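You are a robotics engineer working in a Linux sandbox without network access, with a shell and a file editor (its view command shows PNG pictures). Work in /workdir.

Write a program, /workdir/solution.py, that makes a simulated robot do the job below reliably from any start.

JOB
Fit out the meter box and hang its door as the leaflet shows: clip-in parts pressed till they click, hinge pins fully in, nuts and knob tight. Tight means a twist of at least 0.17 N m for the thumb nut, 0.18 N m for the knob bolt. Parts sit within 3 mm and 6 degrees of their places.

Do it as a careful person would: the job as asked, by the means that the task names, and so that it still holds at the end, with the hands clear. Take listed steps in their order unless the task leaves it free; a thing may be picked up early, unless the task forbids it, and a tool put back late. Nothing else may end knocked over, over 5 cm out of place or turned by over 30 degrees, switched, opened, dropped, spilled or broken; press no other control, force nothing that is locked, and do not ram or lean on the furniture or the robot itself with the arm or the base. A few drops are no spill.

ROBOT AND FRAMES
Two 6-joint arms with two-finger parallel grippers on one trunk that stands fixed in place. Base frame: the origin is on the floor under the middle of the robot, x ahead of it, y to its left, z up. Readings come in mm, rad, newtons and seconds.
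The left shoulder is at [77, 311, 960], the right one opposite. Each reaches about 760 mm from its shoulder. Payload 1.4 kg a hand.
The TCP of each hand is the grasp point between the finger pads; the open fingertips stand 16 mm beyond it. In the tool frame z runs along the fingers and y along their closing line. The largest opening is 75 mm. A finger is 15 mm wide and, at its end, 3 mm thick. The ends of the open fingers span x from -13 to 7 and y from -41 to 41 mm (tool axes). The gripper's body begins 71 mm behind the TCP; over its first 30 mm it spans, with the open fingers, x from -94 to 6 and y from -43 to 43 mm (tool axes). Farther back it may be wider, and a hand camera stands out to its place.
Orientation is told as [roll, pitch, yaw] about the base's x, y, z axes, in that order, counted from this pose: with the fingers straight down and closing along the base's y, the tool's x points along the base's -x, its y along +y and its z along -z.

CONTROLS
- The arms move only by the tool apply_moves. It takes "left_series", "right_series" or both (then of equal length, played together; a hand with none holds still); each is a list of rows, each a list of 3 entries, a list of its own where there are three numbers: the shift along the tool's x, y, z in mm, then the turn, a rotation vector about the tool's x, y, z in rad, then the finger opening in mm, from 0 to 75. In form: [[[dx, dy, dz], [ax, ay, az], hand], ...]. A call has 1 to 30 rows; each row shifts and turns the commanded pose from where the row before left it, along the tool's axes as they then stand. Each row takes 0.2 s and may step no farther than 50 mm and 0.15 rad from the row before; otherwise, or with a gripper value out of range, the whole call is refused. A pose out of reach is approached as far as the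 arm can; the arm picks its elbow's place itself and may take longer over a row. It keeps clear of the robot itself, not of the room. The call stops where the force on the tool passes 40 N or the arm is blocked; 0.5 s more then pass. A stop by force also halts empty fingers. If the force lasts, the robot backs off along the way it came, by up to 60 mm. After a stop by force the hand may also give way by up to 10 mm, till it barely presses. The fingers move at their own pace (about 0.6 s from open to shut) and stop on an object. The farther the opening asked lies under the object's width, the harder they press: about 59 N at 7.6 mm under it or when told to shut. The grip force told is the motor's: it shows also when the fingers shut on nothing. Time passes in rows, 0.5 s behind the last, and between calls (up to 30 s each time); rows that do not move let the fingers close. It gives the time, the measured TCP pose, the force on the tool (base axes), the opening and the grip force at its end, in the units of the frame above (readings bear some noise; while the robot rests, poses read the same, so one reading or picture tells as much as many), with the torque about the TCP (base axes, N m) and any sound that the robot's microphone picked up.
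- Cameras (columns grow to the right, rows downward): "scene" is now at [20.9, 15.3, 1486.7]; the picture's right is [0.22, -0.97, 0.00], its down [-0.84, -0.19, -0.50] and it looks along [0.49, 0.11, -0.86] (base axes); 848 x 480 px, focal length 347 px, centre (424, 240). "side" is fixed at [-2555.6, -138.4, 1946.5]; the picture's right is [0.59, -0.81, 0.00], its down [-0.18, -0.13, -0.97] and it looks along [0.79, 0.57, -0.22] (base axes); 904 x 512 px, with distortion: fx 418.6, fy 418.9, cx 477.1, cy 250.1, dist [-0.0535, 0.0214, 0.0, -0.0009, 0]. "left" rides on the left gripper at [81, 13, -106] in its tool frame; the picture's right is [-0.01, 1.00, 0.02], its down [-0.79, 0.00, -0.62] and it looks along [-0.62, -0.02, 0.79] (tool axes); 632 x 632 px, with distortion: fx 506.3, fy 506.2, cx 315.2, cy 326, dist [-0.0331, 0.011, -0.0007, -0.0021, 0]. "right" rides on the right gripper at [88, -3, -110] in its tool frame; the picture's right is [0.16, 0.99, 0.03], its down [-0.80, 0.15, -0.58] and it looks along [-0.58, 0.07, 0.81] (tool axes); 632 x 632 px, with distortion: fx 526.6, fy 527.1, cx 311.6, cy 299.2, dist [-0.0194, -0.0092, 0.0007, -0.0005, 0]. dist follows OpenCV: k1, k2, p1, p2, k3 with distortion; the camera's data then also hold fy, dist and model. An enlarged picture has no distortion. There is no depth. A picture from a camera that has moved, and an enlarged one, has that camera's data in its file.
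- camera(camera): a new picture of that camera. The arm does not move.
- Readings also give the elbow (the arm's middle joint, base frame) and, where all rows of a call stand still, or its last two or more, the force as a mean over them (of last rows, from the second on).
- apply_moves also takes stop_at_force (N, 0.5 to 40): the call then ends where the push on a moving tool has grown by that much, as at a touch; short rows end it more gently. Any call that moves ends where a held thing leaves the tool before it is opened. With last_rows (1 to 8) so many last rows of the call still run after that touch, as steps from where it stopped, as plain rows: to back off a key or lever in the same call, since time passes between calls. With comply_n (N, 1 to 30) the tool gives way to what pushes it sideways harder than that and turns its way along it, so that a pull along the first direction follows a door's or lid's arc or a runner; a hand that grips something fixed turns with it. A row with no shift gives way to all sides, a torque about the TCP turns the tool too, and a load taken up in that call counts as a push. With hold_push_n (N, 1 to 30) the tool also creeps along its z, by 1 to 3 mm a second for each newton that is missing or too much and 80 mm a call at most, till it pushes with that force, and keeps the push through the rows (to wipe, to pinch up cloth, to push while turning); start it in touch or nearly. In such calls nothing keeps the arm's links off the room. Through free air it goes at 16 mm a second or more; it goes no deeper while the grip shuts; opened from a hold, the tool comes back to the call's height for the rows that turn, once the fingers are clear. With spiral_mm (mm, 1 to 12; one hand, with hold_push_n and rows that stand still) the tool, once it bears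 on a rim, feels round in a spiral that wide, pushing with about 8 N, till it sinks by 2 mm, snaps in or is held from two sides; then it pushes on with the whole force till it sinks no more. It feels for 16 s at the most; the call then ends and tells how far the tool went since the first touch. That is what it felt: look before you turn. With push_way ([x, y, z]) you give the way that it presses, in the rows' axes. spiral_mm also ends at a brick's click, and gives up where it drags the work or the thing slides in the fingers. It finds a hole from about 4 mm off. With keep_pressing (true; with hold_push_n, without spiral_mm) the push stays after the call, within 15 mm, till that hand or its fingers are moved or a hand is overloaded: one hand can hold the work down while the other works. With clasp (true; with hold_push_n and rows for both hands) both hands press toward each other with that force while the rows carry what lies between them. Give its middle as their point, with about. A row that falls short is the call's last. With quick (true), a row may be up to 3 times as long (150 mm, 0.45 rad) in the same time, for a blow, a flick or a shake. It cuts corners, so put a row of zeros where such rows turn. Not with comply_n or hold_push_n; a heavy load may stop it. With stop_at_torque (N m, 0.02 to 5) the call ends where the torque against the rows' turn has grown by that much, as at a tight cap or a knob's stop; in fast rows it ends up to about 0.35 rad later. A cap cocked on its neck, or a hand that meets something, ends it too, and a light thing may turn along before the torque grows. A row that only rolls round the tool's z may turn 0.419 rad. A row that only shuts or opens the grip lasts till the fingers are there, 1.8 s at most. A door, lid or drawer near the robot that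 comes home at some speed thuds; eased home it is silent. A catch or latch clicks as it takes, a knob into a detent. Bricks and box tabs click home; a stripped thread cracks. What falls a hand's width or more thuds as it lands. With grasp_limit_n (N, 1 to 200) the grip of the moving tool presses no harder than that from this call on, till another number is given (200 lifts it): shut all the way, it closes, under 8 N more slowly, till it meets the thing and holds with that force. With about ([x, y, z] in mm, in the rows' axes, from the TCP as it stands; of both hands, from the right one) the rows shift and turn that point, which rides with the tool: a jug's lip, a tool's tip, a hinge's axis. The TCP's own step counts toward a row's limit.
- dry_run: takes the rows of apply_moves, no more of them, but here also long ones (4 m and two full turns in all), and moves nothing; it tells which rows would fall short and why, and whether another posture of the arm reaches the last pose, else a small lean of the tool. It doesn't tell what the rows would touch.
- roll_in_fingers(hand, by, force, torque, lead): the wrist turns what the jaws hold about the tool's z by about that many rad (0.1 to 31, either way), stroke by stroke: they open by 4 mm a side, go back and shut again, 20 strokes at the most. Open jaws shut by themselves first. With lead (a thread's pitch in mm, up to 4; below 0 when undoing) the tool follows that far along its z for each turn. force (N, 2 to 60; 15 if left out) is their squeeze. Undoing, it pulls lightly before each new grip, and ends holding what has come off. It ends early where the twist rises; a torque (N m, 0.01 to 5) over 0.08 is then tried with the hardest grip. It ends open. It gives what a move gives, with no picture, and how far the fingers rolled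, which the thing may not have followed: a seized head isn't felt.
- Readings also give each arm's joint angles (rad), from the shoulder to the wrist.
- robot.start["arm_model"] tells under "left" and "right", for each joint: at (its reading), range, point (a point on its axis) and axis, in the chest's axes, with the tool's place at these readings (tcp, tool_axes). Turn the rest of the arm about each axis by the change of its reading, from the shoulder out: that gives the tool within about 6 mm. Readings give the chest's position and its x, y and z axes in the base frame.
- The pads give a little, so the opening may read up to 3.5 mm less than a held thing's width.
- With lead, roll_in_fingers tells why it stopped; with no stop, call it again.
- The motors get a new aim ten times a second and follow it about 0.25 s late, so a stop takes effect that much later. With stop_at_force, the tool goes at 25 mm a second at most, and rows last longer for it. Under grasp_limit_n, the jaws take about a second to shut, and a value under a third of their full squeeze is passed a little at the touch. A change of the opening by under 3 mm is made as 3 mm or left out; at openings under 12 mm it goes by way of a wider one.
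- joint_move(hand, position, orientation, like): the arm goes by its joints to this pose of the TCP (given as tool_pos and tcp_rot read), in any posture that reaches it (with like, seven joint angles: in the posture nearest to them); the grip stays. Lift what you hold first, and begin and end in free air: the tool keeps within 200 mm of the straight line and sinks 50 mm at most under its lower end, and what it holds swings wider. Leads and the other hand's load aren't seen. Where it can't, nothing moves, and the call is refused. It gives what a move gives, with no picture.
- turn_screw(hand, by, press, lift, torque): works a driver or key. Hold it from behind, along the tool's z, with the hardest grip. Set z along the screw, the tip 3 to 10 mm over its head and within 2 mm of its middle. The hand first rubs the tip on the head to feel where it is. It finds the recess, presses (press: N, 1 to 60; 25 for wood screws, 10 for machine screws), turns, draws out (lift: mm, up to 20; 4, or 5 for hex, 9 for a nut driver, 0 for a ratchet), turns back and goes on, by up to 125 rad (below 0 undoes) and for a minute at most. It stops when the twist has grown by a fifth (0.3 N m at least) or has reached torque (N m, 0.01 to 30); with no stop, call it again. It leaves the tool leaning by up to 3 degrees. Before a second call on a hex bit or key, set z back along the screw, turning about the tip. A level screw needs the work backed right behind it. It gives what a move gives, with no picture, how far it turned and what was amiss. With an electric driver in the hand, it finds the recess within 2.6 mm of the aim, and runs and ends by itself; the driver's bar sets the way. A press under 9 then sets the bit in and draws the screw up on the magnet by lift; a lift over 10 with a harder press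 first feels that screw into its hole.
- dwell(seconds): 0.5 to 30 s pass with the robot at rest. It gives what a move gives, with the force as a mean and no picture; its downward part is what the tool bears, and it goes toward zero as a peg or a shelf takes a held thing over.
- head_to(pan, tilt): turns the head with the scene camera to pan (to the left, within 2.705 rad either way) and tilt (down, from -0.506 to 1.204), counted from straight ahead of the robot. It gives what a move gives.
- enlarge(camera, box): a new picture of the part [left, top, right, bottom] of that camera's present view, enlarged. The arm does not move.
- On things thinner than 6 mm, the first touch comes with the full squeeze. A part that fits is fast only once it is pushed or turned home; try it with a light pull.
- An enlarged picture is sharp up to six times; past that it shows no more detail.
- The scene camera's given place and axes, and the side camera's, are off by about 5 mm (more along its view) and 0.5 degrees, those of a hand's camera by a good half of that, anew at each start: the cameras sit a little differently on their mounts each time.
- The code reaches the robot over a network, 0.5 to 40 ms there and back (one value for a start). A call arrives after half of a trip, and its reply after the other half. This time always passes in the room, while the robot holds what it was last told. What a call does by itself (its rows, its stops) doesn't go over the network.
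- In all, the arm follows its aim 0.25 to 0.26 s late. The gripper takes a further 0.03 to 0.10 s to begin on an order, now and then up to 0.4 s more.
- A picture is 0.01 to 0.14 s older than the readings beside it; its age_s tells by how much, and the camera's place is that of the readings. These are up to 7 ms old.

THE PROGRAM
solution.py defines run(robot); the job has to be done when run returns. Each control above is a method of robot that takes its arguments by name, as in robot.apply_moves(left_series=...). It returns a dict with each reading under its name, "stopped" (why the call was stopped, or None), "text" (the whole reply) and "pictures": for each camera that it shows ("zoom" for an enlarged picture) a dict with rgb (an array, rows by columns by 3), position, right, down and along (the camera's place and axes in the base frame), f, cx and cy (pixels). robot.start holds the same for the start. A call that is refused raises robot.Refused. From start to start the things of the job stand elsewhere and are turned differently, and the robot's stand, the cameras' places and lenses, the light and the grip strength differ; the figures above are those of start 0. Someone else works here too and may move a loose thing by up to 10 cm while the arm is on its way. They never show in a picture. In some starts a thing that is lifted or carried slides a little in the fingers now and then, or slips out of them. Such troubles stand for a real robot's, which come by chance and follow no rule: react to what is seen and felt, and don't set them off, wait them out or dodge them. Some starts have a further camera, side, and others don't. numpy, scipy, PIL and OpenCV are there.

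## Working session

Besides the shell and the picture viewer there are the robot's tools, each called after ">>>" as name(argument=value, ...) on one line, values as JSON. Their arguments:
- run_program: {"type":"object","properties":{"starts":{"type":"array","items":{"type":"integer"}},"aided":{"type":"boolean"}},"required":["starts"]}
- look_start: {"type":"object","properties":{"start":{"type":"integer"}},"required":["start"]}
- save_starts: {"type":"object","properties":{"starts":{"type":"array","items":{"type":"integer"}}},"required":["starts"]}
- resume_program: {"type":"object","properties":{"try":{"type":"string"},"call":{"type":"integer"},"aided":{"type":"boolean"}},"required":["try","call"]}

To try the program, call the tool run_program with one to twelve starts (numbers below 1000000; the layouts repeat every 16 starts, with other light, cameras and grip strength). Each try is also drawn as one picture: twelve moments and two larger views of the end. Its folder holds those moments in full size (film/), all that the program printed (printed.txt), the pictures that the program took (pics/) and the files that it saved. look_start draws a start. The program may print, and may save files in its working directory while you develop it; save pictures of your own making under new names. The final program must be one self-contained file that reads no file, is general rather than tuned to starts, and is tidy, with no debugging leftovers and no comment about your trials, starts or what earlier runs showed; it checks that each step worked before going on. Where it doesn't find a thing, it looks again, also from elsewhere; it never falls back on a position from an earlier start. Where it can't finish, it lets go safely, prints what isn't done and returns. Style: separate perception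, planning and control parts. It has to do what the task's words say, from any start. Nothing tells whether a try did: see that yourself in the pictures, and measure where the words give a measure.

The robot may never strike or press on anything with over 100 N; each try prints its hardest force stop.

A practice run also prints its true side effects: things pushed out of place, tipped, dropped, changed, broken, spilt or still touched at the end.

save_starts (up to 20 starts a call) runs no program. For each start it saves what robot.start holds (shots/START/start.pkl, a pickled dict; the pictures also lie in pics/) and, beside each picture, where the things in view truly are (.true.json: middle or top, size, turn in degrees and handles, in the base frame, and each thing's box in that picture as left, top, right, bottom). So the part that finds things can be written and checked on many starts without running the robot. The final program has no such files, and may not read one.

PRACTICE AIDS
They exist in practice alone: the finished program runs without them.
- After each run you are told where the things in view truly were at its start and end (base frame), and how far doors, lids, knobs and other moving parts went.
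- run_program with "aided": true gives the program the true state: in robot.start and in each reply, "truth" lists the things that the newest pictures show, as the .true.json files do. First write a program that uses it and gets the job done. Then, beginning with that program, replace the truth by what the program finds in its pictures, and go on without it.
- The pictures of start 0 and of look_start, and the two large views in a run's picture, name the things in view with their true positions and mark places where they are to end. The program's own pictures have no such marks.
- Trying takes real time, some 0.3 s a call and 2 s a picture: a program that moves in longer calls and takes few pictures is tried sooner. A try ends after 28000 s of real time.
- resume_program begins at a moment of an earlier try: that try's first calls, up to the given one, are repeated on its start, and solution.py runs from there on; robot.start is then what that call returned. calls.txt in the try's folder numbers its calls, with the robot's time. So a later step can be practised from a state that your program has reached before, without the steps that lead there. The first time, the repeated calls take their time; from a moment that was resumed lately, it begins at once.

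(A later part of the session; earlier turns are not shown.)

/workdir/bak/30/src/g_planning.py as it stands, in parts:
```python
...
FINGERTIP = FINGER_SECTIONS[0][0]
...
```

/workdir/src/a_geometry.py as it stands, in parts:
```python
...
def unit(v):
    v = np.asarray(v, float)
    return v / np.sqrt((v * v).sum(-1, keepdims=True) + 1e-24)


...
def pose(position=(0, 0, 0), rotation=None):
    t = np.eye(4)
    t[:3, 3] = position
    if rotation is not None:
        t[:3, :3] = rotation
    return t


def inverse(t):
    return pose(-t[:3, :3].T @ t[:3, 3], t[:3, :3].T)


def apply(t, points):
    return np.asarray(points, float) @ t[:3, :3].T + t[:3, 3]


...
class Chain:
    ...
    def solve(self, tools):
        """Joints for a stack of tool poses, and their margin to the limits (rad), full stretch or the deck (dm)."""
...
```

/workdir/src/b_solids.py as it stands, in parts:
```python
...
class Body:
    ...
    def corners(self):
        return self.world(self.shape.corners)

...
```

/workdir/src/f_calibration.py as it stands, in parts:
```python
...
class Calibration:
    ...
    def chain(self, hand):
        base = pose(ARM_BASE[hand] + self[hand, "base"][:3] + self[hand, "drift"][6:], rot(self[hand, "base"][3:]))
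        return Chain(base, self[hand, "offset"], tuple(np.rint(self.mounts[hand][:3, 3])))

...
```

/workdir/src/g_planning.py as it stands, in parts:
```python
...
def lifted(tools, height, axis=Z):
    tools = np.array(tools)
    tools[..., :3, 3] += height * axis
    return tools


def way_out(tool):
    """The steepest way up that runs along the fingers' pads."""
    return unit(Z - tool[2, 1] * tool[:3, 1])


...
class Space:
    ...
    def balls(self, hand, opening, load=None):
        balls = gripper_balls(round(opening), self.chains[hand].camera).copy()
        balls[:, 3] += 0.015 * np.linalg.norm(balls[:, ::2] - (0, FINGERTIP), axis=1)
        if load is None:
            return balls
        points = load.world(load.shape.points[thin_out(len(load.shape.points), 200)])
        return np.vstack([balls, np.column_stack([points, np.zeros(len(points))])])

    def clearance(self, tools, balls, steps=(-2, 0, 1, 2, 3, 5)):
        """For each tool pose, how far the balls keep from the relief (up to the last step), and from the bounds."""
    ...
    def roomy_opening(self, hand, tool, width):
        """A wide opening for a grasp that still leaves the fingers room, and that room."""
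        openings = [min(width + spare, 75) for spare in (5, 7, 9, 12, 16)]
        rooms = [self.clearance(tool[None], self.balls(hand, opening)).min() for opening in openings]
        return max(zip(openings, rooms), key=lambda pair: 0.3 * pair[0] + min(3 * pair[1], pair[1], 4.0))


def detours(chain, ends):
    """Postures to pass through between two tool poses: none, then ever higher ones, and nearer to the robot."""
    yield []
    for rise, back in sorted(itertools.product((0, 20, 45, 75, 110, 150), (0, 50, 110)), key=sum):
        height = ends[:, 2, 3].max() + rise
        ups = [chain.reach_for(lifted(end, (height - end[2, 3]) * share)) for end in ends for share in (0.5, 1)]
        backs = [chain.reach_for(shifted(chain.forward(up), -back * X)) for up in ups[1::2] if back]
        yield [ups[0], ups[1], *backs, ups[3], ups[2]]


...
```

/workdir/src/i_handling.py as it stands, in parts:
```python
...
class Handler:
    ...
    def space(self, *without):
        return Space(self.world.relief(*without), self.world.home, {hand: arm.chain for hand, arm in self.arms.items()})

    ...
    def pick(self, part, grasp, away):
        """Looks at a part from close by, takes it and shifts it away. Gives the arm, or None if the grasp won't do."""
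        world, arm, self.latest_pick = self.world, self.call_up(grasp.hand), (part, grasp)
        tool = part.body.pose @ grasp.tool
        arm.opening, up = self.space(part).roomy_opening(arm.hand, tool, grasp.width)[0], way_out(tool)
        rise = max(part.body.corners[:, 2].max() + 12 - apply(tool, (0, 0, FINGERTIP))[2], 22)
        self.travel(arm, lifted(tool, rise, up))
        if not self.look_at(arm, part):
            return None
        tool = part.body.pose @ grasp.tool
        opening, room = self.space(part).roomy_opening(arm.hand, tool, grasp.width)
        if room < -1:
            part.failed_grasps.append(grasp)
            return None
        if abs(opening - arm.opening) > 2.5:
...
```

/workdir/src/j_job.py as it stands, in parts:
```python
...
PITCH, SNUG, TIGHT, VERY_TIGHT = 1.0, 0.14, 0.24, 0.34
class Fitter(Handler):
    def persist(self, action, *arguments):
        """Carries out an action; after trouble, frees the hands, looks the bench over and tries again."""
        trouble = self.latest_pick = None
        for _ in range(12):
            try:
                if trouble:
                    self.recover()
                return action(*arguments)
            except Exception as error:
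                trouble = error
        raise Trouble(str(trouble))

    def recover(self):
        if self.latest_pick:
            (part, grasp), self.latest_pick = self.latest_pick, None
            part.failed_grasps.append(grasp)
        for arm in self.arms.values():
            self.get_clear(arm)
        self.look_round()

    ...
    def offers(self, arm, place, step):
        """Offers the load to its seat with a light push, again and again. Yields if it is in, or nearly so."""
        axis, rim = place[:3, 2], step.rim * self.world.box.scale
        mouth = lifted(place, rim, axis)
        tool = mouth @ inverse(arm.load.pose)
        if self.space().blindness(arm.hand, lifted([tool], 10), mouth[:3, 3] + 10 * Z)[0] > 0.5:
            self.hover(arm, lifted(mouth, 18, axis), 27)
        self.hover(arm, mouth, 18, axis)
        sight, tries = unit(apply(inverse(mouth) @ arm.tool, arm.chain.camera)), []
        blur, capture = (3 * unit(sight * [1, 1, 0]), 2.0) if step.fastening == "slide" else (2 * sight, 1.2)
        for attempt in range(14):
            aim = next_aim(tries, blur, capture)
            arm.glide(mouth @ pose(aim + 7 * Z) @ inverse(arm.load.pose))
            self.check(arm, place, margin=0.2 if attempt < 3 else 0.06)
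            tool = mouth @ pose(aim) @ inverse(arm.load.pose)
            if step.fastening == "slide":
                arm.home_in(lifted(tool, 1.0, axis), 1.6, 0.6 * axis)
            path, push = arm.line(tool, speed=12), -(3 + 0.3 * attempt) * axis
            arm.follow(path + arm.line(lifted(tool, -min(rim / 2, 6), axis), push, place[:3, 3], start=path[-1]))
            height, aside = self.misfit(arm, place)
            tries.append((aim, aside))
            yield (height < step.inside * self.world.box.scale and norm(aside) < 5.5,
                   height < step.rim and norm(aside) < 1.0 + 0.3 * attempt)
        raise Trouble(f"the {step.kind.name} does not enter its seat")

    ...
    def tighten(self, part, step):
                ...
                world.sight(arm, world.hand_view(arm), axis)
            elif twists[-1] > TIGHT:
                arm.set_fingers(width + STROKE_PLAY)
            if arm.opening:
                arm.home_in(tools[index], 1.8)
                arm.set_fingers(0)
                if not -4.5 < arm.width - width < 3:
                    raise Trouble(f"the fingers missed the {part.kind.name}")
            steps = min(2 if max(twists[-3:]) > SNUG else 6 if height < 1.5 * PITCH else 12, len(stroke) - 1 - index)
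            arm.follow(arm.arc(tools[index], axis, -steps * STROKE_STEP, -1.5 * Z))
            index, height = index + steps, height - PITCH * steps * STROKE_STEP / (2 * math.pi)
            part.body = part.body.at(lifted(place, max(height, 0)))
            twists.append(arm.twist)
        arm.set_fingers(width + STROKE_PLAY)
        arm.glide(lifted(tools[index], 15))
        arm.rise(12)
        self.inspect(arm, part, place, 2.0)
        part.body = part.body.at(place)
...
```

View /tmp/s.jpg

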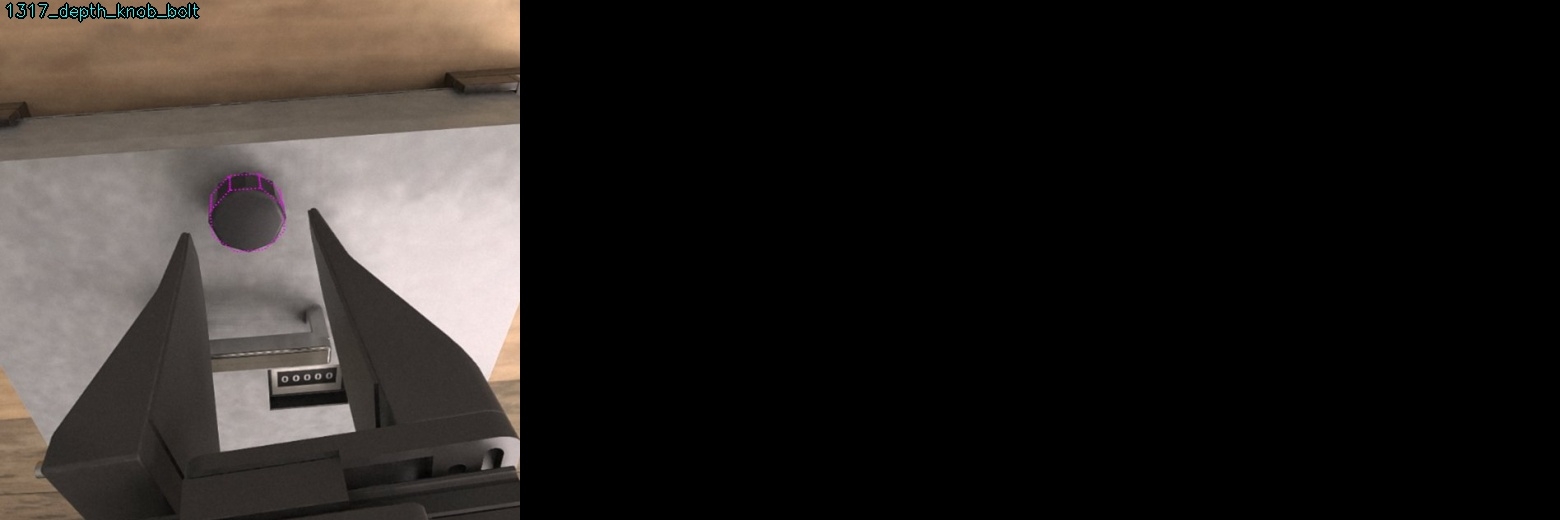

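```bash
cd /workdir && for s in 60 94 70; do grep -h "shove\|jig" runs/059_start$s/log.txt | tail -22 | sed 's/  */ /g; s/\[(\[.*//' | cut -c1-170; echo; done; cat tools/b_shove2.py
```

```text
[1402 2293s] shove [73. 60.] 0.19 F [6.7 3.8] st [ 0. -0.8] mv [1. 8. 2.] [ 5. 1. -3.] f [ 3. 20. -12.] [-2. 9. -2.] 
[1403 2295s] shove [73. 60.] 0.19 F [8.3 5.2] st [ 0.1 -1.2] mv [ 4. 26. 9.] [ 5. 14. -1.] f [ 1. 6. -1.] [-3. 7. -0.] 
[1404 2297s] shove [73. 60.] 0.19 F [5.4 5.1] st [ 0.1 -1.4] mv [ 8. 38. 7.] [ 7. 27. 0.] f [ 2. 6. -6.] [-2. 5. -0.] 
[1405 2298s] shove [73. 60.] 0.19 F [4.8 3.8] st [ 0.1 -1.5] mv [ 8. 37. 2.] [ 8. 27. -0.] f [ 3. 16. -12.] [-5. 11. -7.] 
[1406 2300s] shove [73. 60.] 0.19 F [6.4 5.1] st [ 0. -1.8] mv [ 8. 37. 2.] [ 9. 27. -0.] f [ 1. 14. -12.] [-4. 12. -5.] 
[1407 2301s] shove [73. 60.] 0.19 F [7.9 6.6] st [-0.1 -2. ] mv [11. 49. 2.] [10. 44. 2.] f [ 1. 11. -6.] [-3. 6. 2.] 
[1408 2303s] shove [73. 60.] 0.19 F [7.6 4.5] st [-0.2 -2.1] mv [11. 47. 2.] [11. 43. 1.] f [ 4. 21. -14.] [-4. 12. -3.] 
[1409 2304s] shove [73. 60.] 0.19 F [9.4 5.7] st [-0.3 -2.3] mv [13. 64. 3.] [11. 54. 4.] f [-1. 6. 1.] [-2. 4. -1.] 
[1410 2306s] shove [73. 60.] 0.19 F [9.4 5.7] st [-0.3 -2.3] mv [11. 56. 4.] [ 9. 44. 4.] f [-0. -2. 3.] [ 2. -2. 1.] 
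[1422 2320s] jig 0.63 n697 [-0.1 -0.1 0. ] [0. 0. 0.] [531.19 172.42 768.46 -1.46 0.93]
[1429 2337s] shove [68. 61.] 0.06 F [3.9 2.1] st [0. 0.] mv [ 1. -2. 1.] [ 4. -7. -5.] f [ 1. 12. -6.] [-3. 12. -7.] 
[1430 2338s] shove [68. 61.] 0.06 F [5. 4.] st [-0.1 -0.4] mv [ 1. -2. 1.] [ 5. -7. -5.] f [ 1. 15. -10.] [-3. 12. -5.] 
[1431 2340s] shove [68. 61.] 0.06 F [6.6 5.4] st [-0.1 -0.8] mv [ 0. 10. 2.] [ 3. 5. -2.] f [ 0. 9. -1.] [-1. 8. 0.] 
[1432 2341s] shove [68. 61.] 0.06 F [6.8 5.7] st [-0.1 -1. ] mv [0. 9. 1.] [ 4. 5. -3.] f [ 2. 14. -6.] [-5. 12. -1.] 
[1433 2342s] shove [68. 61.] 0.06 F [8.3 7.2] st [-0.1 -1.3] mv [ 0. 18. 1.] [ 3. 16. -1.] f [ 0. 10. -1.] [-3. 9. 2.] 
[1434 2344s] shove [68. 61.] 0.06 F [8.4 6.3] st [-0. -1.5] mv [-3. 29. 1.] [ 0. 25. -1.] f [ 1. 14. -4.] [-2. 9. 2.] 
[1435 2345s] shove [68. 61.] 0.06 F [7.7 6.5] st [ 0.3 -1.4] mv [-1. 39. 2.] [ 0. 35. -1.] f [ 1. 11. -2.] [-3. 8. 2.] 
[1436 2347s] shove [68. 61.] 0.06 F [7.2 6. ] st [ 0.6 -1.2] mv [-0. 46. 1.] [ 2. 43. -0.] f [ 1. 9. -3.] [-4. 11. -0.] 
[1437 2348s] shove [68. 61.] 0.06 F [7.6 5.9] st [ 0.9 -1.1] mv [-0. 55. 1.] [ 2. 51. 1.] f [ 1. 9. -2.] [-0. 6. -0.] 
[1438 2350s] shove [68. 61.] 0.06 F [7.3 6. ] st [ 1.2 -1.1] mv [ 3. 62. 1.] [ 5. 61. 1.] f [ 3. 11. -5.] [-3. 9. -1.] 
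[1439 2351s] shove [68. 61.] 0.06 F [7.3 6. ] st [ 1.2 -1.1] mv [ 3. 54. 4.] [ 5. 52. 2.] f [ 1. -1. 1.] [ 1. -2. 1.] 
[1451 2366s] jig 0.63 n698 [-0.1 -0. 0. ] [ 0. 0. -0.] [595.26 178.74 768.46 -1.45 0.93]

[1278 2201s] shove [79. 74.] 0.07 F [10.8 8.7] st [ 2.7 -1.3] mv [ 1. 46. 4.] [ 5. 45. 3.] f [3. 9. 0.] [-1. 6. 3.] 
[1279 2203s] shove [79. 74.] 0.07 F [9.3 7.2] st [ 2.8 -1.4] mv [ 3. 58. 4.] [ 6. 56. 4.] f [ 5. 11. -3.] [-2. 7. -0.] 
[1280 2205s] shove [79. 74.] 0.07 F [8.3 6.6] st [ 3. -1.6] mv [ 2. 57. 3.] [ 7. 56. 3.] f [ 6. 18. -11.] [ -3. 16. -10.] 
[1281 2206s] shove [79. 74.] 0.07 F [9.9 8. ] st [ 3. -1.8] mv [ 1. 57. 3.] [ 7. 56. 3.] f [ 4. 14. -8.] [-4. 13. -8.] 
[1282 2207s] shove [79. 74.] 0.07 F [11.3 9.6] st [ 3. -2.] mv [ 7. 75. 4.] [ 9. 77. 5.] f [ 5. 12. -5.] [-2. 5. 1.] 
[1283 2209s] shove [79. 74.] 0.07 F [11.3 9.6] st [ 2.9 -2.3] mv [ 8. 65. 3.] [ 8. 68. 5.] f [-1. -1. 2.] [ 0. -2. 1.] 
[1295 2223s] jig 0.62 n710 [0.3 0. 0. ] [ 0. 0. -0.] [578.53 -31.51 761.24 -1.58 0.99]
[1302 2240s] shove [71. 65.] 0.01 F [3.9 2.1] st [0. 0.] mv [-4. -5. -1.] [ 2. -5. -2.] f [ 2. 11. -4.] [-1. 13. -7.] 
[1303 2242s] shove [71. 65.] 0.01 F [5.7 3.3] st [ 0.3 -0.1] mv [-5. -5. -2.] [ 2. -6. -2.] f [ 4. 16. -6.] [-1. 13. -7.] 
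[1304 2243s] shove [71. 65.] 0.01 F [7.1 4.9] st [ 0.7 -0.3] mv [-6. -5. -2.] [ 2. -6. -2.] f [ 5. 19. -6.] [-2. 13. -7.] 
[1305 2244s] shove [71. 65.] 0.01 F [8.6 6.4] st [ 1.2 -0.4] mv [-6. -4. -2.] [ 2. -5. -2.] f [ 5. 15. -4.] [-1. 13. -4.] 
[1306 2246s] shove [71. 65.] 0.01 F [10.1 7.9] st [ 1.6 -0.6] mv [-4. 12. 3.] [ 2. 11. 2.] f [ 3. 14. 1.] [-1. 9. 2.] 
[1307 2247s] shove [71. 65.] 0.01 F [9.5 7.4] st [ 2. -0.8] mv [-3. 21. 1.] [ 2. 19. -0.] f [ 4. 14. -0.] [-3. 11. -3.] 
[1308 2249s] shove [71. 65.] 0.01 F [9.2 7.4] st [ 2.2 -0.9] mv [-2. 28. 1.] [ 3. 26. -0.] f [ 3. 12. -1.] [-2. 10. -0.] 
[1309 2250s] shove [71. 65.] 0.01 F [9.3 7.7] st [ 2.4 -1.2] mv [-1. 36. 1.] [ 4. 35. -0.] f [ 3. 11. -0.] [-3. 11. -1.] 
[1310 2251s] shove [71. 65.] 0.01 F [9.7 7.3] st [ 2.5 -1.5] mv [-1. 47. 1.] [ 4. 46. 0.] f [ 3. 13. 0.] [-1. 6. 2.] 
[1311 2253s] shove [71. 65.] 0.01 F [9.1 6.8] st [ 2.6 -1.7] mv [-2. 58. 1.] [ 2. 55. 2.] f [ 4. 11. -3.] [-3. 9. -0.] 
[1312 2254s] shove [71. 65.] 0.01 F [8.3 6.6] st [ 2.8 -1.8] mv [-3. 57. 1.] [ 2. 55. 1.] f [ 6. 18. -4.] [-5. 16. -6.] 
[1313 2256s] shove [71. 65.] 0.01 F [9.8 8.1] st [ 3. -2.] mv [-3. 58. 1.] [ 2. 56. 1.] f [3. 9. 3.] [-3. 13. -3.] 
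[1314 2257s] shove [71. 65.] 0.01 F [11.2 9.6] st [ 3. -2.1] mv [ 2. 75. 2.] [ 4. 75. 4.] f [ 2. 10. 1.] [-3. 7. 2.] 
[1315 2259s] shove [71. 65.] 0.01 F [11.2 9.6] st [ 2.9 -2.4] mv [ 3. 68. 7.] [ 4. 67. 3.] f [-0. -2. 0.] [ 1. -3. 1.] 
[1327 2273s] jig 0.62 n704 [0.3 0. 0. ] [ 0. 0. -0.] [656.31 -36.71 761.24 -1.58 0.99]

[1371 2417s] shove [70. 74.] -0.04 F [4.9 7.1] st [ 0.1 -0.8] mv [0. 7. 0.] [ 5. 10. 0.] f [-1. 6. 0.] [-4. 9. -3.] 
[1372 2419s] shove [70. 74.] -0.04 F [5.8 6.2] st [ 0. -1.2] mv [-2. 19. 0.] [ 1. 19. 1.] f [1. 3. 1.] [-3. 11. -2.] 
[1373 2420s] shove [70. 74.] -0.04 F [4.7 6.2] st [ 0.1 -1.4] mv [-3. 19. -0.] [ 3. 19. 0.] f [ 3. 12. -5.] [-5. 14. -5.] 
[1374 2422s] shove [70. 74.] -0.04 F [6.1 7.9] st [ 0.3 -1.7] mv [-3. 19. -0.] [ 3. 19. 0.] f [-0. 9. -1.] [-2. 10. -3.] 
[1375 2423s] shove [70. 74.] -0.04 F [7.6 9.4] st [ 0.5 -2. ] mv [-2. 36. 4.] [-1. 45. 7.] f [-0. 7. 2.] [-3. 6. 3.] 
[1376 2425s] shove [70. 74.] -0.04 F [7.8 6.1] st [ 0.6 -2. ] mv [-6. 51. 3.] [-6. 55. 7.] f [ 1. 11. -3.] [-3. 7. -3.] 
[1377 2427s] shove [70. 74.] -0.04 F [6.2 5.7] st [ 0.9 -1.8] mv [-5. 67. 5.] [-5. 65. 6.] f [ 2. 7. -3.] [-2. 7. -3.] 
[1378 2428s] shove [70. 74.] -0.04 F [6.2 5.7] st [ 1.1 -1.5] mv [-6. 59. 7.] [-6. 53. 6.] f [ 0. -1. 1.] [ 3. -2. 1.] 
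[1390 2443s] jig 0.52 n710 [ 0.2 -0.3 0. ] [0. 0. 0.2] [578.96 46.25 772. -1.59 0.93]
[1397 2460s] shove [67. 70.] 0.03 F [2.3 3.7] st [0. 0.] mv [ 0. -2. -1.] [ 4. -4. -2.] f [ 2. 10. -5.] [-5. 14. -6.] 
[1398 2461s] shove [67. 70.] 0.03 F [3.4 5.6] st [-0. -0.4] mv [ 0. -2. -1.] [ 5. -4. -1.] f [-1. 10. -3.] [-4. 14. -6.] 
[1399 2462s] shove [67. 70.] 0.03 F [4.9 7.1] st [-0. -0.8] mv [-1. 10. 2.] [ 3. 15. 1.] f [-0. 6. -1.] [-1. 8. 2.] 
[1400 2464s] shove [67. 70.] 0.03 F [5.4 5. ] st [ 0. -1.] mv [-1. 9. 2.] [ 3. 14. 1.] f [ 3. 15. -8.] [-3. 12. -4.] 
[1401 2465s] shove [67. 70.] 0.03 F [6.9 6.5] st [ 0.2 -1.1] mv [-2. 9. 2.] [ 3. 14. 1.] f [ 1. 12. -3.] [-2. 7. -3.] 
[1402 2466s] shove [67. 70.] 0.03 F [8.6 7.9] st [ 0.3 -1.4] mv [-1. 19. 2.] [ 3. 25. 1.] f [ 1. 10. -4.] [-2. 6. 0.] 
[1403 2468s] shove [67. 70.] 0.03 F [8.1 7.3] st [ 0.4 -1.5] mv [-1. 33. 2.] [ 2. 37. 2.] f [ 1. 8. -2.] [-0. 6. 1.] 
[1404 2470s] shove [67. 70.] 0.03 F [6.8 6.5] st [ 0.6 -1.6] mv [-4. 46. 2.] [-1. 46. 1.] f [ 1. 6. -1.] [-3. 10. -2.] 
[1405 2471s] shove [67. 70.] 0.03 F [5.5 6.8] st [ 1.1 -1.4] mv [-4. 45. 2.] [ 0. 45. 1.] f [ 4. 13. -8.] [-4. 14. -4.] 
[1406 2472s] shove [67. 70.] 0.03 F [6.8 8.4] st [ 1.5 -1.3] mv [-4. 45. 2.] [ 1. 45. 1.] f [ 3. 8. -2.] [-0. 8. -0.] 
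[1407 2474s] shove [67. 70.] 0.03 F [8.4 9.9] st [ 1.9 -1.3] mv [ 3. 59. 4.] [ 6. 65. 3.] f [1. 6. 1.] [-0. 7. 2.] 
[1408 2475s] shove [67. 70.] 0.03 F [8.4 9.9] st [ 1.9 -1.6] mv [ 3. 50. 7.] [ 5. 57. 4.] f [-0. -2. 1.] [-1. 2. 0.] 
[1420 2490s] jig 0.54 n712 [-0. -0.2 0. ] [0. 0. 0.2] [642.01 46.52 772. -1.55 0.93]

"""per shove: lengths, steps, max force, tip excursions (x, z)"""
import sys,glob,re,numpy as np
for f in sorted(sum((glob.glob(f'/workdir/runs/{r}_*/log.txt') for r in sys.argv[1:]),[])):
    S={}
    for l in open(f):
        if ' shove ' in l:
            A=[np.array(x.split(),float) for x in re.findall(r'\[([-\d. ]+)\]',l)[:5]]; S.setdefault(tuple(A[0]),[]).append(A)
    o=f.split('/')[3]
    for k,R in S.items():
        mv=np.array([[a[3],a[4]] for a in R[:-1]]); F=np.array([a[1] for a in R])
        o+=f" | {'pull' if mv[-1,:,1].mean()<0 else 'push'} {k[0]:.0f},{k[1]:.0f}>{abs(mv[-1,0,1]):.0f},{abs(mv[-1,1,1]):.0f} F{F.max():.0f} x{np.abs(mv[:,:,0]).max():.0f} z{mv[:,:,2].min():.0f}..{mv[:,:,2].max():.0f}"
    print(o)
```

```bash
cd /workdir && PYTHONPATH=. python3 - <<'E'
from tools.ed import *
sub('src/g_planning.py','''

def detours(chain, ends):''','''
    def roomy_height(self, hand, tool, opening, least):
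        """The lowest height over a grasp, from the least one on, at which the hand arrives with room to spare."""
        heights = least + np.arange(0, 57, 7)
        tools = np.array([lifted(tool, height, way_out(tool)) for height in heights])
        rooms = self.clearance(tools, self.balls(hand, opening), (9,))[:, 0]
        return heights[np.argmax((rooms >= 9) & (self.chains[hand].solve(tools)[1] > 0.07))]


def detours(chain, ends):''')
sub('src/i_handling.py','''        tool = part.body.pose @ grasp.tool
        arm.opening, up = self.space(part).roomy_opening(arm.hand, tool, grasp.width)[0], way_out(tool)
        rise = max(part.body.corners[:, 2].max() + 12 - apply(tool, (0, 0, FINGERTIP))[2], 22)
''','''        tool, space = part.body.pose @ grasp.tool, self.space(part)
        arm.opening, up = space.roomy_opening(arm.hand, tool, grasp.width)[0], way_out(tool)
        rise = max(part.body.corners[:, 2].max() + 12 - apply(tool, (0, 0, FINGERTIP))[2], 22)
        rise = space.roomy_height(arm.hand, tool, arm.opening, rise)
''')
sub('src/j_job.py','''        sight, tries = unit(apply(inverse(mouth) @ arm.tool, arm.chain.camera)), []
''','''        sight, tries, height = unit(apply(inverse(mouth) @ arm.tool, arm.chain.camera)), [], rim
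''')
sub('src/j_job.py','pose(aim + 7 * Z)','pose(aim + np.clip(height - rim + 5, 7, 30) * Z)')
sub('src/j_job.py','''            steps = min(2 if max(twists[-3:]) > SNUG else 6 if height < 1.5 * PITCH else 12, len(stroke) - 1 - index)
''','''            gently = len(twists) == 1 or max(twists[-3:]) > SNUG
            steps = min(2 if gently else 6 if height < 1.5 * PITCH else 12, len(stroke) - 1 - index)
''')
sub('src/j_job.py','''                if trouble:
                    self.recover()
''','''                if trouble:
                    print(f"Trying again after trouble: {trouble}")
                    self.recover()
''')
E
cat src/a_geometry.py src/f_calibration.py
```

```text
"""Fits out the meter box and hangs its door.

Perception fits solid models of the kit to the edges in the cameras' pictures, which also calibrates the arms.
Planning picks grasps, places to regrasp and ways through the air. Control moves the soft arms, fits the parts
in the leaflet's order, checks each step and recovers from trouble.
"""

import collections
import contextlib
import copy
import functools
import itertools
import math
import re

import cv2
import numpy as np
from scipy import ndimage

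# ======================================================================================
# Geometry.  Lengths are in mm, angles in rad; a pose is a 4 x 4 matrix.
# ======================================================================================

X, Y, Z = np.eye(3)
DEG = math.pi / 180


def norm(v):
    return float(np.linalg.norm(v))


def unit(v):
    v = np.asarray(v, float)
    return v / np.sqrt((v * v).sum(-1, keepdims=True) + 1e-24)


def cross(a, b):
    a, b = np.asarray(a, float), np.asarray(b, float)
    return a[..., [1, 2, 0]] * b[..., [2, 0, 1]] - a[..., [2, 0, 1]] * b[..., [1, 2, 0]]


def wrap(angle, period=2 * math.pi):
    return (angle + period / 2) % period - period / 2


def rot(vector):
    """Rotation matrix of a rotation vector."""
    return cv2.Rodrigues(np.asarray(vector, float))[0]


def spin(axis, angles):
    """Rotation matrices about a unit axis, for one angle or a stack of them."""
    k, angles = cross(np.eye(3), axis), np.asarray(angles)[..., None, None]
    return np.eye(3) + np.sin(angles) * k + (1 - np.cos(angles)) * (k @ k)


def rotvec(matrix):
    """Rotation vector of a rotation matrix."""
    m = np.asarray(matrix, float)[:3, :3]
    v = np.array([m[2, 1] - m[1, 2], m[0, 2] - m[2, 0], m[1, 0] - m[0, 1]]) / 2
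    sine, cosine = norm(v), (np.trace(m) - 1) / 2
    if cosine < -0.999:
        axis = unit((m + m.T - 2 * cosine * np.eye(3))[np.argmax(np.diag(m))])
        return axis * math.copysign(math.atan2(sine, cosine), axis @ v)
    return v if sine < 1e-9 else v * math.atan2(sine, cosine) / sine


def pose(position=(0, 0, 0), rotation=None):
    t = np.eye(4)
    t[:3, 3] = position
    if rotation is not None:
        t[:3, :3] = rotation
    return t


def inverse(t):
    return pose(-t[:3, :3].T @ t[:3, 3], t[:3, :3].T)


def apply(t, points):
    return np.asarray(points, float) @ t[:3, :3].T + t[:3, 3]


def shifted(t, offset):
    """The pose moved by an offset given in the outer frame."""
    return pose(t[:3, 3] + offset, t[:3, :3])


def turned(t, vector, about):
    """The pose turned by a rotation vector about a point, both in the outer frame."""
    r = rot(vector)
    return pose(about + r @ (t[:3, 3] - about), r @ t[:3, :3])


def blend(a, b, share):
    turn = rotvec(a[:3, :3].T @ b[:3, :3])
    return pose(a[:3, 3] + share * (b[:3, 3] - a[:3, 3]), a[:3, :3] @ rot(share * turn))


def gap(a, b):
    """Distance and angle between two poses."""
    return norm(a[:3, 3] - b[:3, 3]), norm(rotvec(a[:3, :3].T @ b[:3, :3]))


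def yaw_of(t):
    return math.atan2(t[1, 0], t[0, 0])


def swing(a, b):
    """The smallest rotation that takes direction a to direction b."""
    a, b = unit(a), unit(b)
    axis = cross(a, b)
    if norm(axis) < 1e-9 and a @ b < 0:
        return rot(math.pi * unit(cross(a, X if abs(a[0]) < 0.9 else Y)))
    return rot(unit(axis) * math.atan2(norm(axis), a @ b))


def frame(y_axis, z_axis):
    """Rotation with the given z axis and a y axis as near as can be to the given one."""
    z = unit(z_axis)
    x = unit(cross(y_axis, z))
    return np.column_stack([x, cross(z, x), z])


# ======================================================================================
# Arm kinematics.  Joints are counted alike for both arms, as the right one reads them.
# ======================================================================================

HANDS = ("left", "right")
TOOL_DOWN = np.diag([-1.0, 1.0, -1.0])
ARM_BASE = {"left": np.array([60.0, 300.0, 960.0]), "right": np.array([60.0, -300.0, 960.0])}
SHOULDER_OUT, UPPER_ARM, FOREARM, WRIST_LINK = 20.0, 264.0, 252.24, 74.0
FOREARM_BEND, LEAST_BEND = 0.2402, 0.12
TCP_FROM_WRIST = np.array([44.0, 0.0, 166.3])
JOINT_LOW = np.array([-2.58, -1.535, 0.035, -1.535, -1.535, -2.059])
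JOINT_HIGH = np.array([2.58, 2.059, 3.054, 1.535, 1.535, 2.059])
STIFFNESS = np.array([80e3, 80e3, 80e3, 10e3, 10e3, 10e3])
HAND_WEIGHT, HAND_MIDDLE = 8.8, (-39.0, 0.0, -96.0)
DECK_EDGE, DECK_BERTHS = (165.0, 845.0), (58.0, 48.0, 29.0)


def friction(joints):
    """How far each joint's command has to lead before the joint moves."""
    return np.array([0.28, 0.52 + 0.62 * abs(math.sin(joints[1])), 0.35, 0.35, 0.42, 0.34]) * DEG


def sweep(turns):
    """About how far the gripper's outermost points go with these turns of the joints."""
    return norm(turns * [500, 450, 300, 220, 180, 200])


class Chain:
    """An arm's links on a base; `offset` is how far its joints truly stand beyond their readings."""

    def __init__(self, base, offset=np.zeros(6), camera=(88, 0, -110)):
        self.base, self.offset, self.camera = base, offset, camera

    def frames(self, q):
        """For a posture, or a stack of them: a point on each joint's axis, these axes, and the tool's pose."""
        q1, q2, q3, q4, q5, q6 = np.moveaxis(q, -1, 0)
        plane = self.base[:3, :3] @ spin(Z, q1)
        upper, fore, wrist = plane @ spin(Y, [q2, q2 + q3 - FOREARM_BEND, q2 + q3 + q4])
        hand, (out, side, up) = wrist @ spin(X, q5) @ spin(Z, q6), np.moveaxis(plane, -1, 0)
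        links = 0 * up, SHOULDER_OUT * out, UPPER_ARM * upper @ Z, FOREARM * fore @ Z, WRIST_LINK * wrist @ Z, 0 * up
        points, tool = self.base[:3, 3] + np.cumsum(np.stack(links, -2), -2), np.zeros(q1.shape + (4, 4))
        tool[..., :3, :3], tool[..., :3, 3], tool[..., 3, 3] = hand, points[..., -1, :] + hand @ TCP_FROM_WRIST, 1
        return points, np.stack([up, side, side, side, wrist @ X, hand @ Z], -2), tool

    def deck_room(self, q):
        """How much nearer to its deck the robot, going by its readings, lets the wrist and the camera come."""
        points, _, tool = self.frames(q - self.offset)
        points[..., 5, :] = tool[..., :3, :3] @ self.camera + tool[..., :3, 3]
        beyond = points[..., 3:, ::2] - DECK_EDGE
        return (np.linalg.norm(np.maximum(beyond, 0), axis=-1) + np.minimum(beyond.max(-1), 0) - DECK_BERTHS).min(-1)

    def forward(self, q):
        return self.frames(q)[2]

    def torques(self, q, force, at):
        """The joints' torques that exert a force at a point, which is given in the tool's frame."""
        points, axes, tool = self.frames(q)
        return cross(axes, apply(tool, at) - points) @ force

    def solve(self, tools):
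        """Joints for a stack of tool poses, and their margin to the limits (rad), full stretch or the deck (dm)."""
        tools = inverse(self.base) @ np.asarray(tools)
        r = tools[..., :3, :3]
        wrist = tools[..., :3, 3] - r @ TCP_FROM_WRIST
        q1 = np.arctan2(wrist[..., 1], wrist[..., 0])
        c, s = np.cos(q1)[..., None], np.sin(q1)[..., None]
        out, side = c * r[..., 0, :] + s * r[..., 1, :], c * r[..., 1, :] - s * r[..., 0, :]
        pitch = wrap(np.arctan2(out[..., 2], r[..., 2, 2]) - 2.0) + 2.0
        q5 = -np.arcsin(np.clip(side[..., 2], -1, 1))
        q6 = np.arctan2(side[..., 0], side[..., 1])
        far = np.hypot(wrist[..., 0], wrist[..., 1]) - SHOULDER_OUT - WRIST_LINK * np.sin(pitch)
        high = wrist[..., 2] - WRIST_LINK * np.cos(pitch)
        cosine = (far ** 2 + high ** 2 - UPPER_ARM ** 2 - FOREARM ** 2) / (2 * UPPER_ARM * FOREARM)
        bend = np.arccos(np.clip(cosine, -1, 1))
        q2 = np.arctan2(far, high) - np.arctan2(FOREARM * np.sin(bend), UPPER_ARM + FOREARM * np.cos(bend))
        q3 = bend + FOREARM_BEND
        q = np.stack([q1, q2, q3, pitch - q2 - q3, q5, q6], -1)
        slack = (UPPER_ARM + FOREARM) * math.cos((LEAST_BEND + max(self.offset[2], 0)) / 2) - np.hypot(far, high)
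        low, high = JOINT_LOW + np.maximum(self.offset, 0), JOINT_HIGH + np.minimum(self.offset, 0)
        margin = np.array(np.minimum(np.minimum(q - low, high - q).min(-1), slack / 100))
        near = (margin > 0) & (wrist[..., 0] < 300)
        if near.any():
            margin[near] = np.minimum(margin[near], self.deck_room(q[near]) / 100)
        return q, margin

    def outward(self, point):
        return unit((point - self.base[:3, 3]) * [1, 1, 0])

    def reach_for(self, tool):
        """Joints for a tool pose, leaning the tool outward about its TCP if it is out of reach."""
        side, leans = cross(self.outward(tool[:3, 3]), Z), np.arange(0, 0.7, 0.02)
        joints, margins = self.solve([turned(tool, lean * side, tool[:3, 3]) for lean in leans])
        return np.clip(joints[np.argmax(np.minimum(margins, 0.1) - 0.05 * leans)], JOINT_LOW + 0.05, JOINT_HIGH - 0.05)


AS_READ = {hand: Chain(pose(ARM_BASE[hand])) for hand in HANDS}


def pose_from_reading(position, angles):
    roll, pitch, yaw = angles
    return pose(position, rot(yaw * Z) @ rot(pitch * Y) @ rot(roll * X) @ TOOL_DOWN)


def angles_of(tool):
    r = tool[:3, :3] @ TOOL_DOWN
    return [math.atan2(r[2, 1], r[2, 2]), -math.asin(np.clip(r[2, 0], -1, 1)), math.atan2(r[1, 0], r[0, 0])]


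# ======================================================================================
# Perception, part 3: where the hands and the cameras truly are.
# ======================================================================================

PLAY, FLEX = -np.array([0.16, 0.08, 0.05, 0.03, 0.05, 0.06]) * DEG, 0.07
DRIFT = np.append(np.array([0.15, 0.12, 0.15, 0.28, 0.3, 0.3]) * DEG, [1.2, 1.2, 1.2])
Posture = collections.namedtuple("Posture", "reading lead")


class Calibration:
    """A Kalman filter over the box's place and size, the cameras' mounts and the errors of the arms' readings.

    An arm's base stands a little off. A joint's true angle is its reading plus a fixed offset, some play and
    flex against the way it is strained, and a small drift that holds only near the latest look.
    """

    def __init__(self, mounts):
        fields = {"box": (np.zeros(5), [25, 25, 25, 0.04, 0.04]),
                  "scene": (np.zeros(6), [6, 6, 9, 0.01, 0.01, 0.01])}
        for hand in HANDS:
            fields[hand] = np.zeros(6), [3, 3, 3.5, 0.005, 0.005, 0.005]
            fields[hand, "base"] = np.array([0, 0, 0, 0, -0.4 * DEG, 0]), [4, 4, 4, 0.5 * DEG, 0.5 * DEG, 0]
            fields[hand, "offset"] = np.zeros(6), np.array([1.5, 1.5, 2, 3, 3, 3]) * DEG
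            fields[hand, "play"] = PLAY, np.full(6, 0.08 * DEG)
            fields[hand, "drift"] = np.zeros(9), DRIFT
        ends = np.cumsum([len(mean) for mean, _ in fields.values()])
        self.slot = {name: slice(end - len(mean), end) for (name, (mean, _)), end in zip(fields.items(), ends)}
        self.state = np.concatenate([mean for mean, _ in fields.values()])
        self.covariance = np.diag(np.concatenate([deviation for _, deviation in fields.values()]) ** 2)
        self.mounts = mounts

    def __getitem__(self, name):
        return self.state[self.slot[name]]

    @property
    def box(self):
        *position, yaw, scale = self["box"]
        return Body(BOX, pose(position, rot(yaw * Z)), scale)

    @box.setter
    def box(self, body):
        self["box"][:] = *body.pose[:3, 3], yaw_of(body.pose), body.scale

    def mount(self, camera):
        """A hand camera's pose in its tool's frame; the scene camera's in the room."""
        return self.mounts[camera] @ pose(self[camera][:3], rot(self[camera][3:]))

    def chain(self, hand):
        base = pose(ARM_BASE[hand] + self[hand, "base"][:3] + self[hand, "drift"][6:], rot(self[hand, "base"][3:]))
        return Chain(base, self[hand, "offset"], tuple(np.rint(self.mounts[hand][:3, 3])))

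    def error(self, hand, posture):
        """True joint angles less their readings; a posture's lead is how far the command lies ahead of these."""
        offset, slack = self[hand, "offset"], friction(posture.reading)
        strain = np.clip(posture.lead / slack, -1, 1)
        borne = AS_READ[hand].torques(posture.reading + offset, HAND_WEIGHT * Z, HAND_MIDDLE) / STIFFNESS
        flex = FLEX * (borne + posture.lead - strain * slack)
        return offset + self[hand, "drift"][:6] + self[hand, "play"] * strain - flex

    def settle(self, *names):
        """From now on these fields count as known."""
        for name in names:
            self.covariance[self.slot[name]] = self.covariance[:, self.slot[name]] = 0

    def wander(self, hand, way):
        """Forgets a share of an arm's drift, the more the farther (mm) it goes."""
        slot, kept = self.slot[hand, "drift"], math.exp(-way / 300)
        self.state[slot] *= kept
        self.covariance[slot] *= kept
        self.covariance[:, slot] *= kept
        self.covariance[slot, slot] += (1 - kept ** 2) * np.diag(DRIFT ** 2)

    def _slopes(self, camera, view, pivot):
        """The twist by which things should seem moved in the view, and how that changes with the state."""
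        state, here = self.state, pose_twist(view.pose @ inverse(camera()), pivot)
        slopes = np.zeros((6, len(state)))
        for index in np.flatnonzero(np.diag(self.covariance)):
            self.state = state.copy()
            self.state[index] += 1e-6
            slopes[:, index] = (pose_twist(view.pose @ inverse(camera()), pivot) - here) / 1e-6
        self.state = state
        return here, slopes

    def learn(self, camera, view, fit, noise):
        """Takes in a fit of bodies whose places are known but for `noise` (see `spread`).

        `camera()` gives the camera's pose among these bodies by the filter's state.
        """
        noise, before = noise @ noise.T + np.linalg.inv(fit.information + np.diag([1e-4] * 3 + [1] * 3)), self.state
        for _ in range(3 if norm(fit.twist[:3]) > 6 else 1):
            expected, slopes = self._slopes(camera, view, fit.pivot)
            gain = self.covariance @ slopes.T @ np.linalg.inv(slopes @ self.covariance @ slopes.T + noise)
            self.state = before + gain @ (fit.twist - expected + slopes @ (self.state - before))
        keep = np.eye(len(before)) - gain @ slopes
        self.covariance = keep @ self.covariance @ keep.T + gain @ noise @ gain.T
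        view.move_to(camera())

    def observe(self, camera, view, bodies, pivot, noise, least, blockers=()):
        """Fits the bodies to the view and, if the score is at least `least`, learns from that. Gives the fit.

        A large correction that rests on few edges is not believed.
        """
        slopes = self._slopes(camera, view, pivot)[1]
        doubt = 1.5 * np.linalg.cholesky(slopes @ self.covariance @ slopes.T + noise @ noise.T)
        fit = (align_widely(view, bodies, doubt, pivot, blockers) if norm(doubt[:3]) > 12
               else align([view], bodies, doubt, pivot, blockers))
        if fit.samples < 150 and norm(fit.twist[:3]) > 6.5:
            fit.score = 0.0
        if fit.score >= least:
            self.learn(camera, view, fit, noise)
        return fit
```

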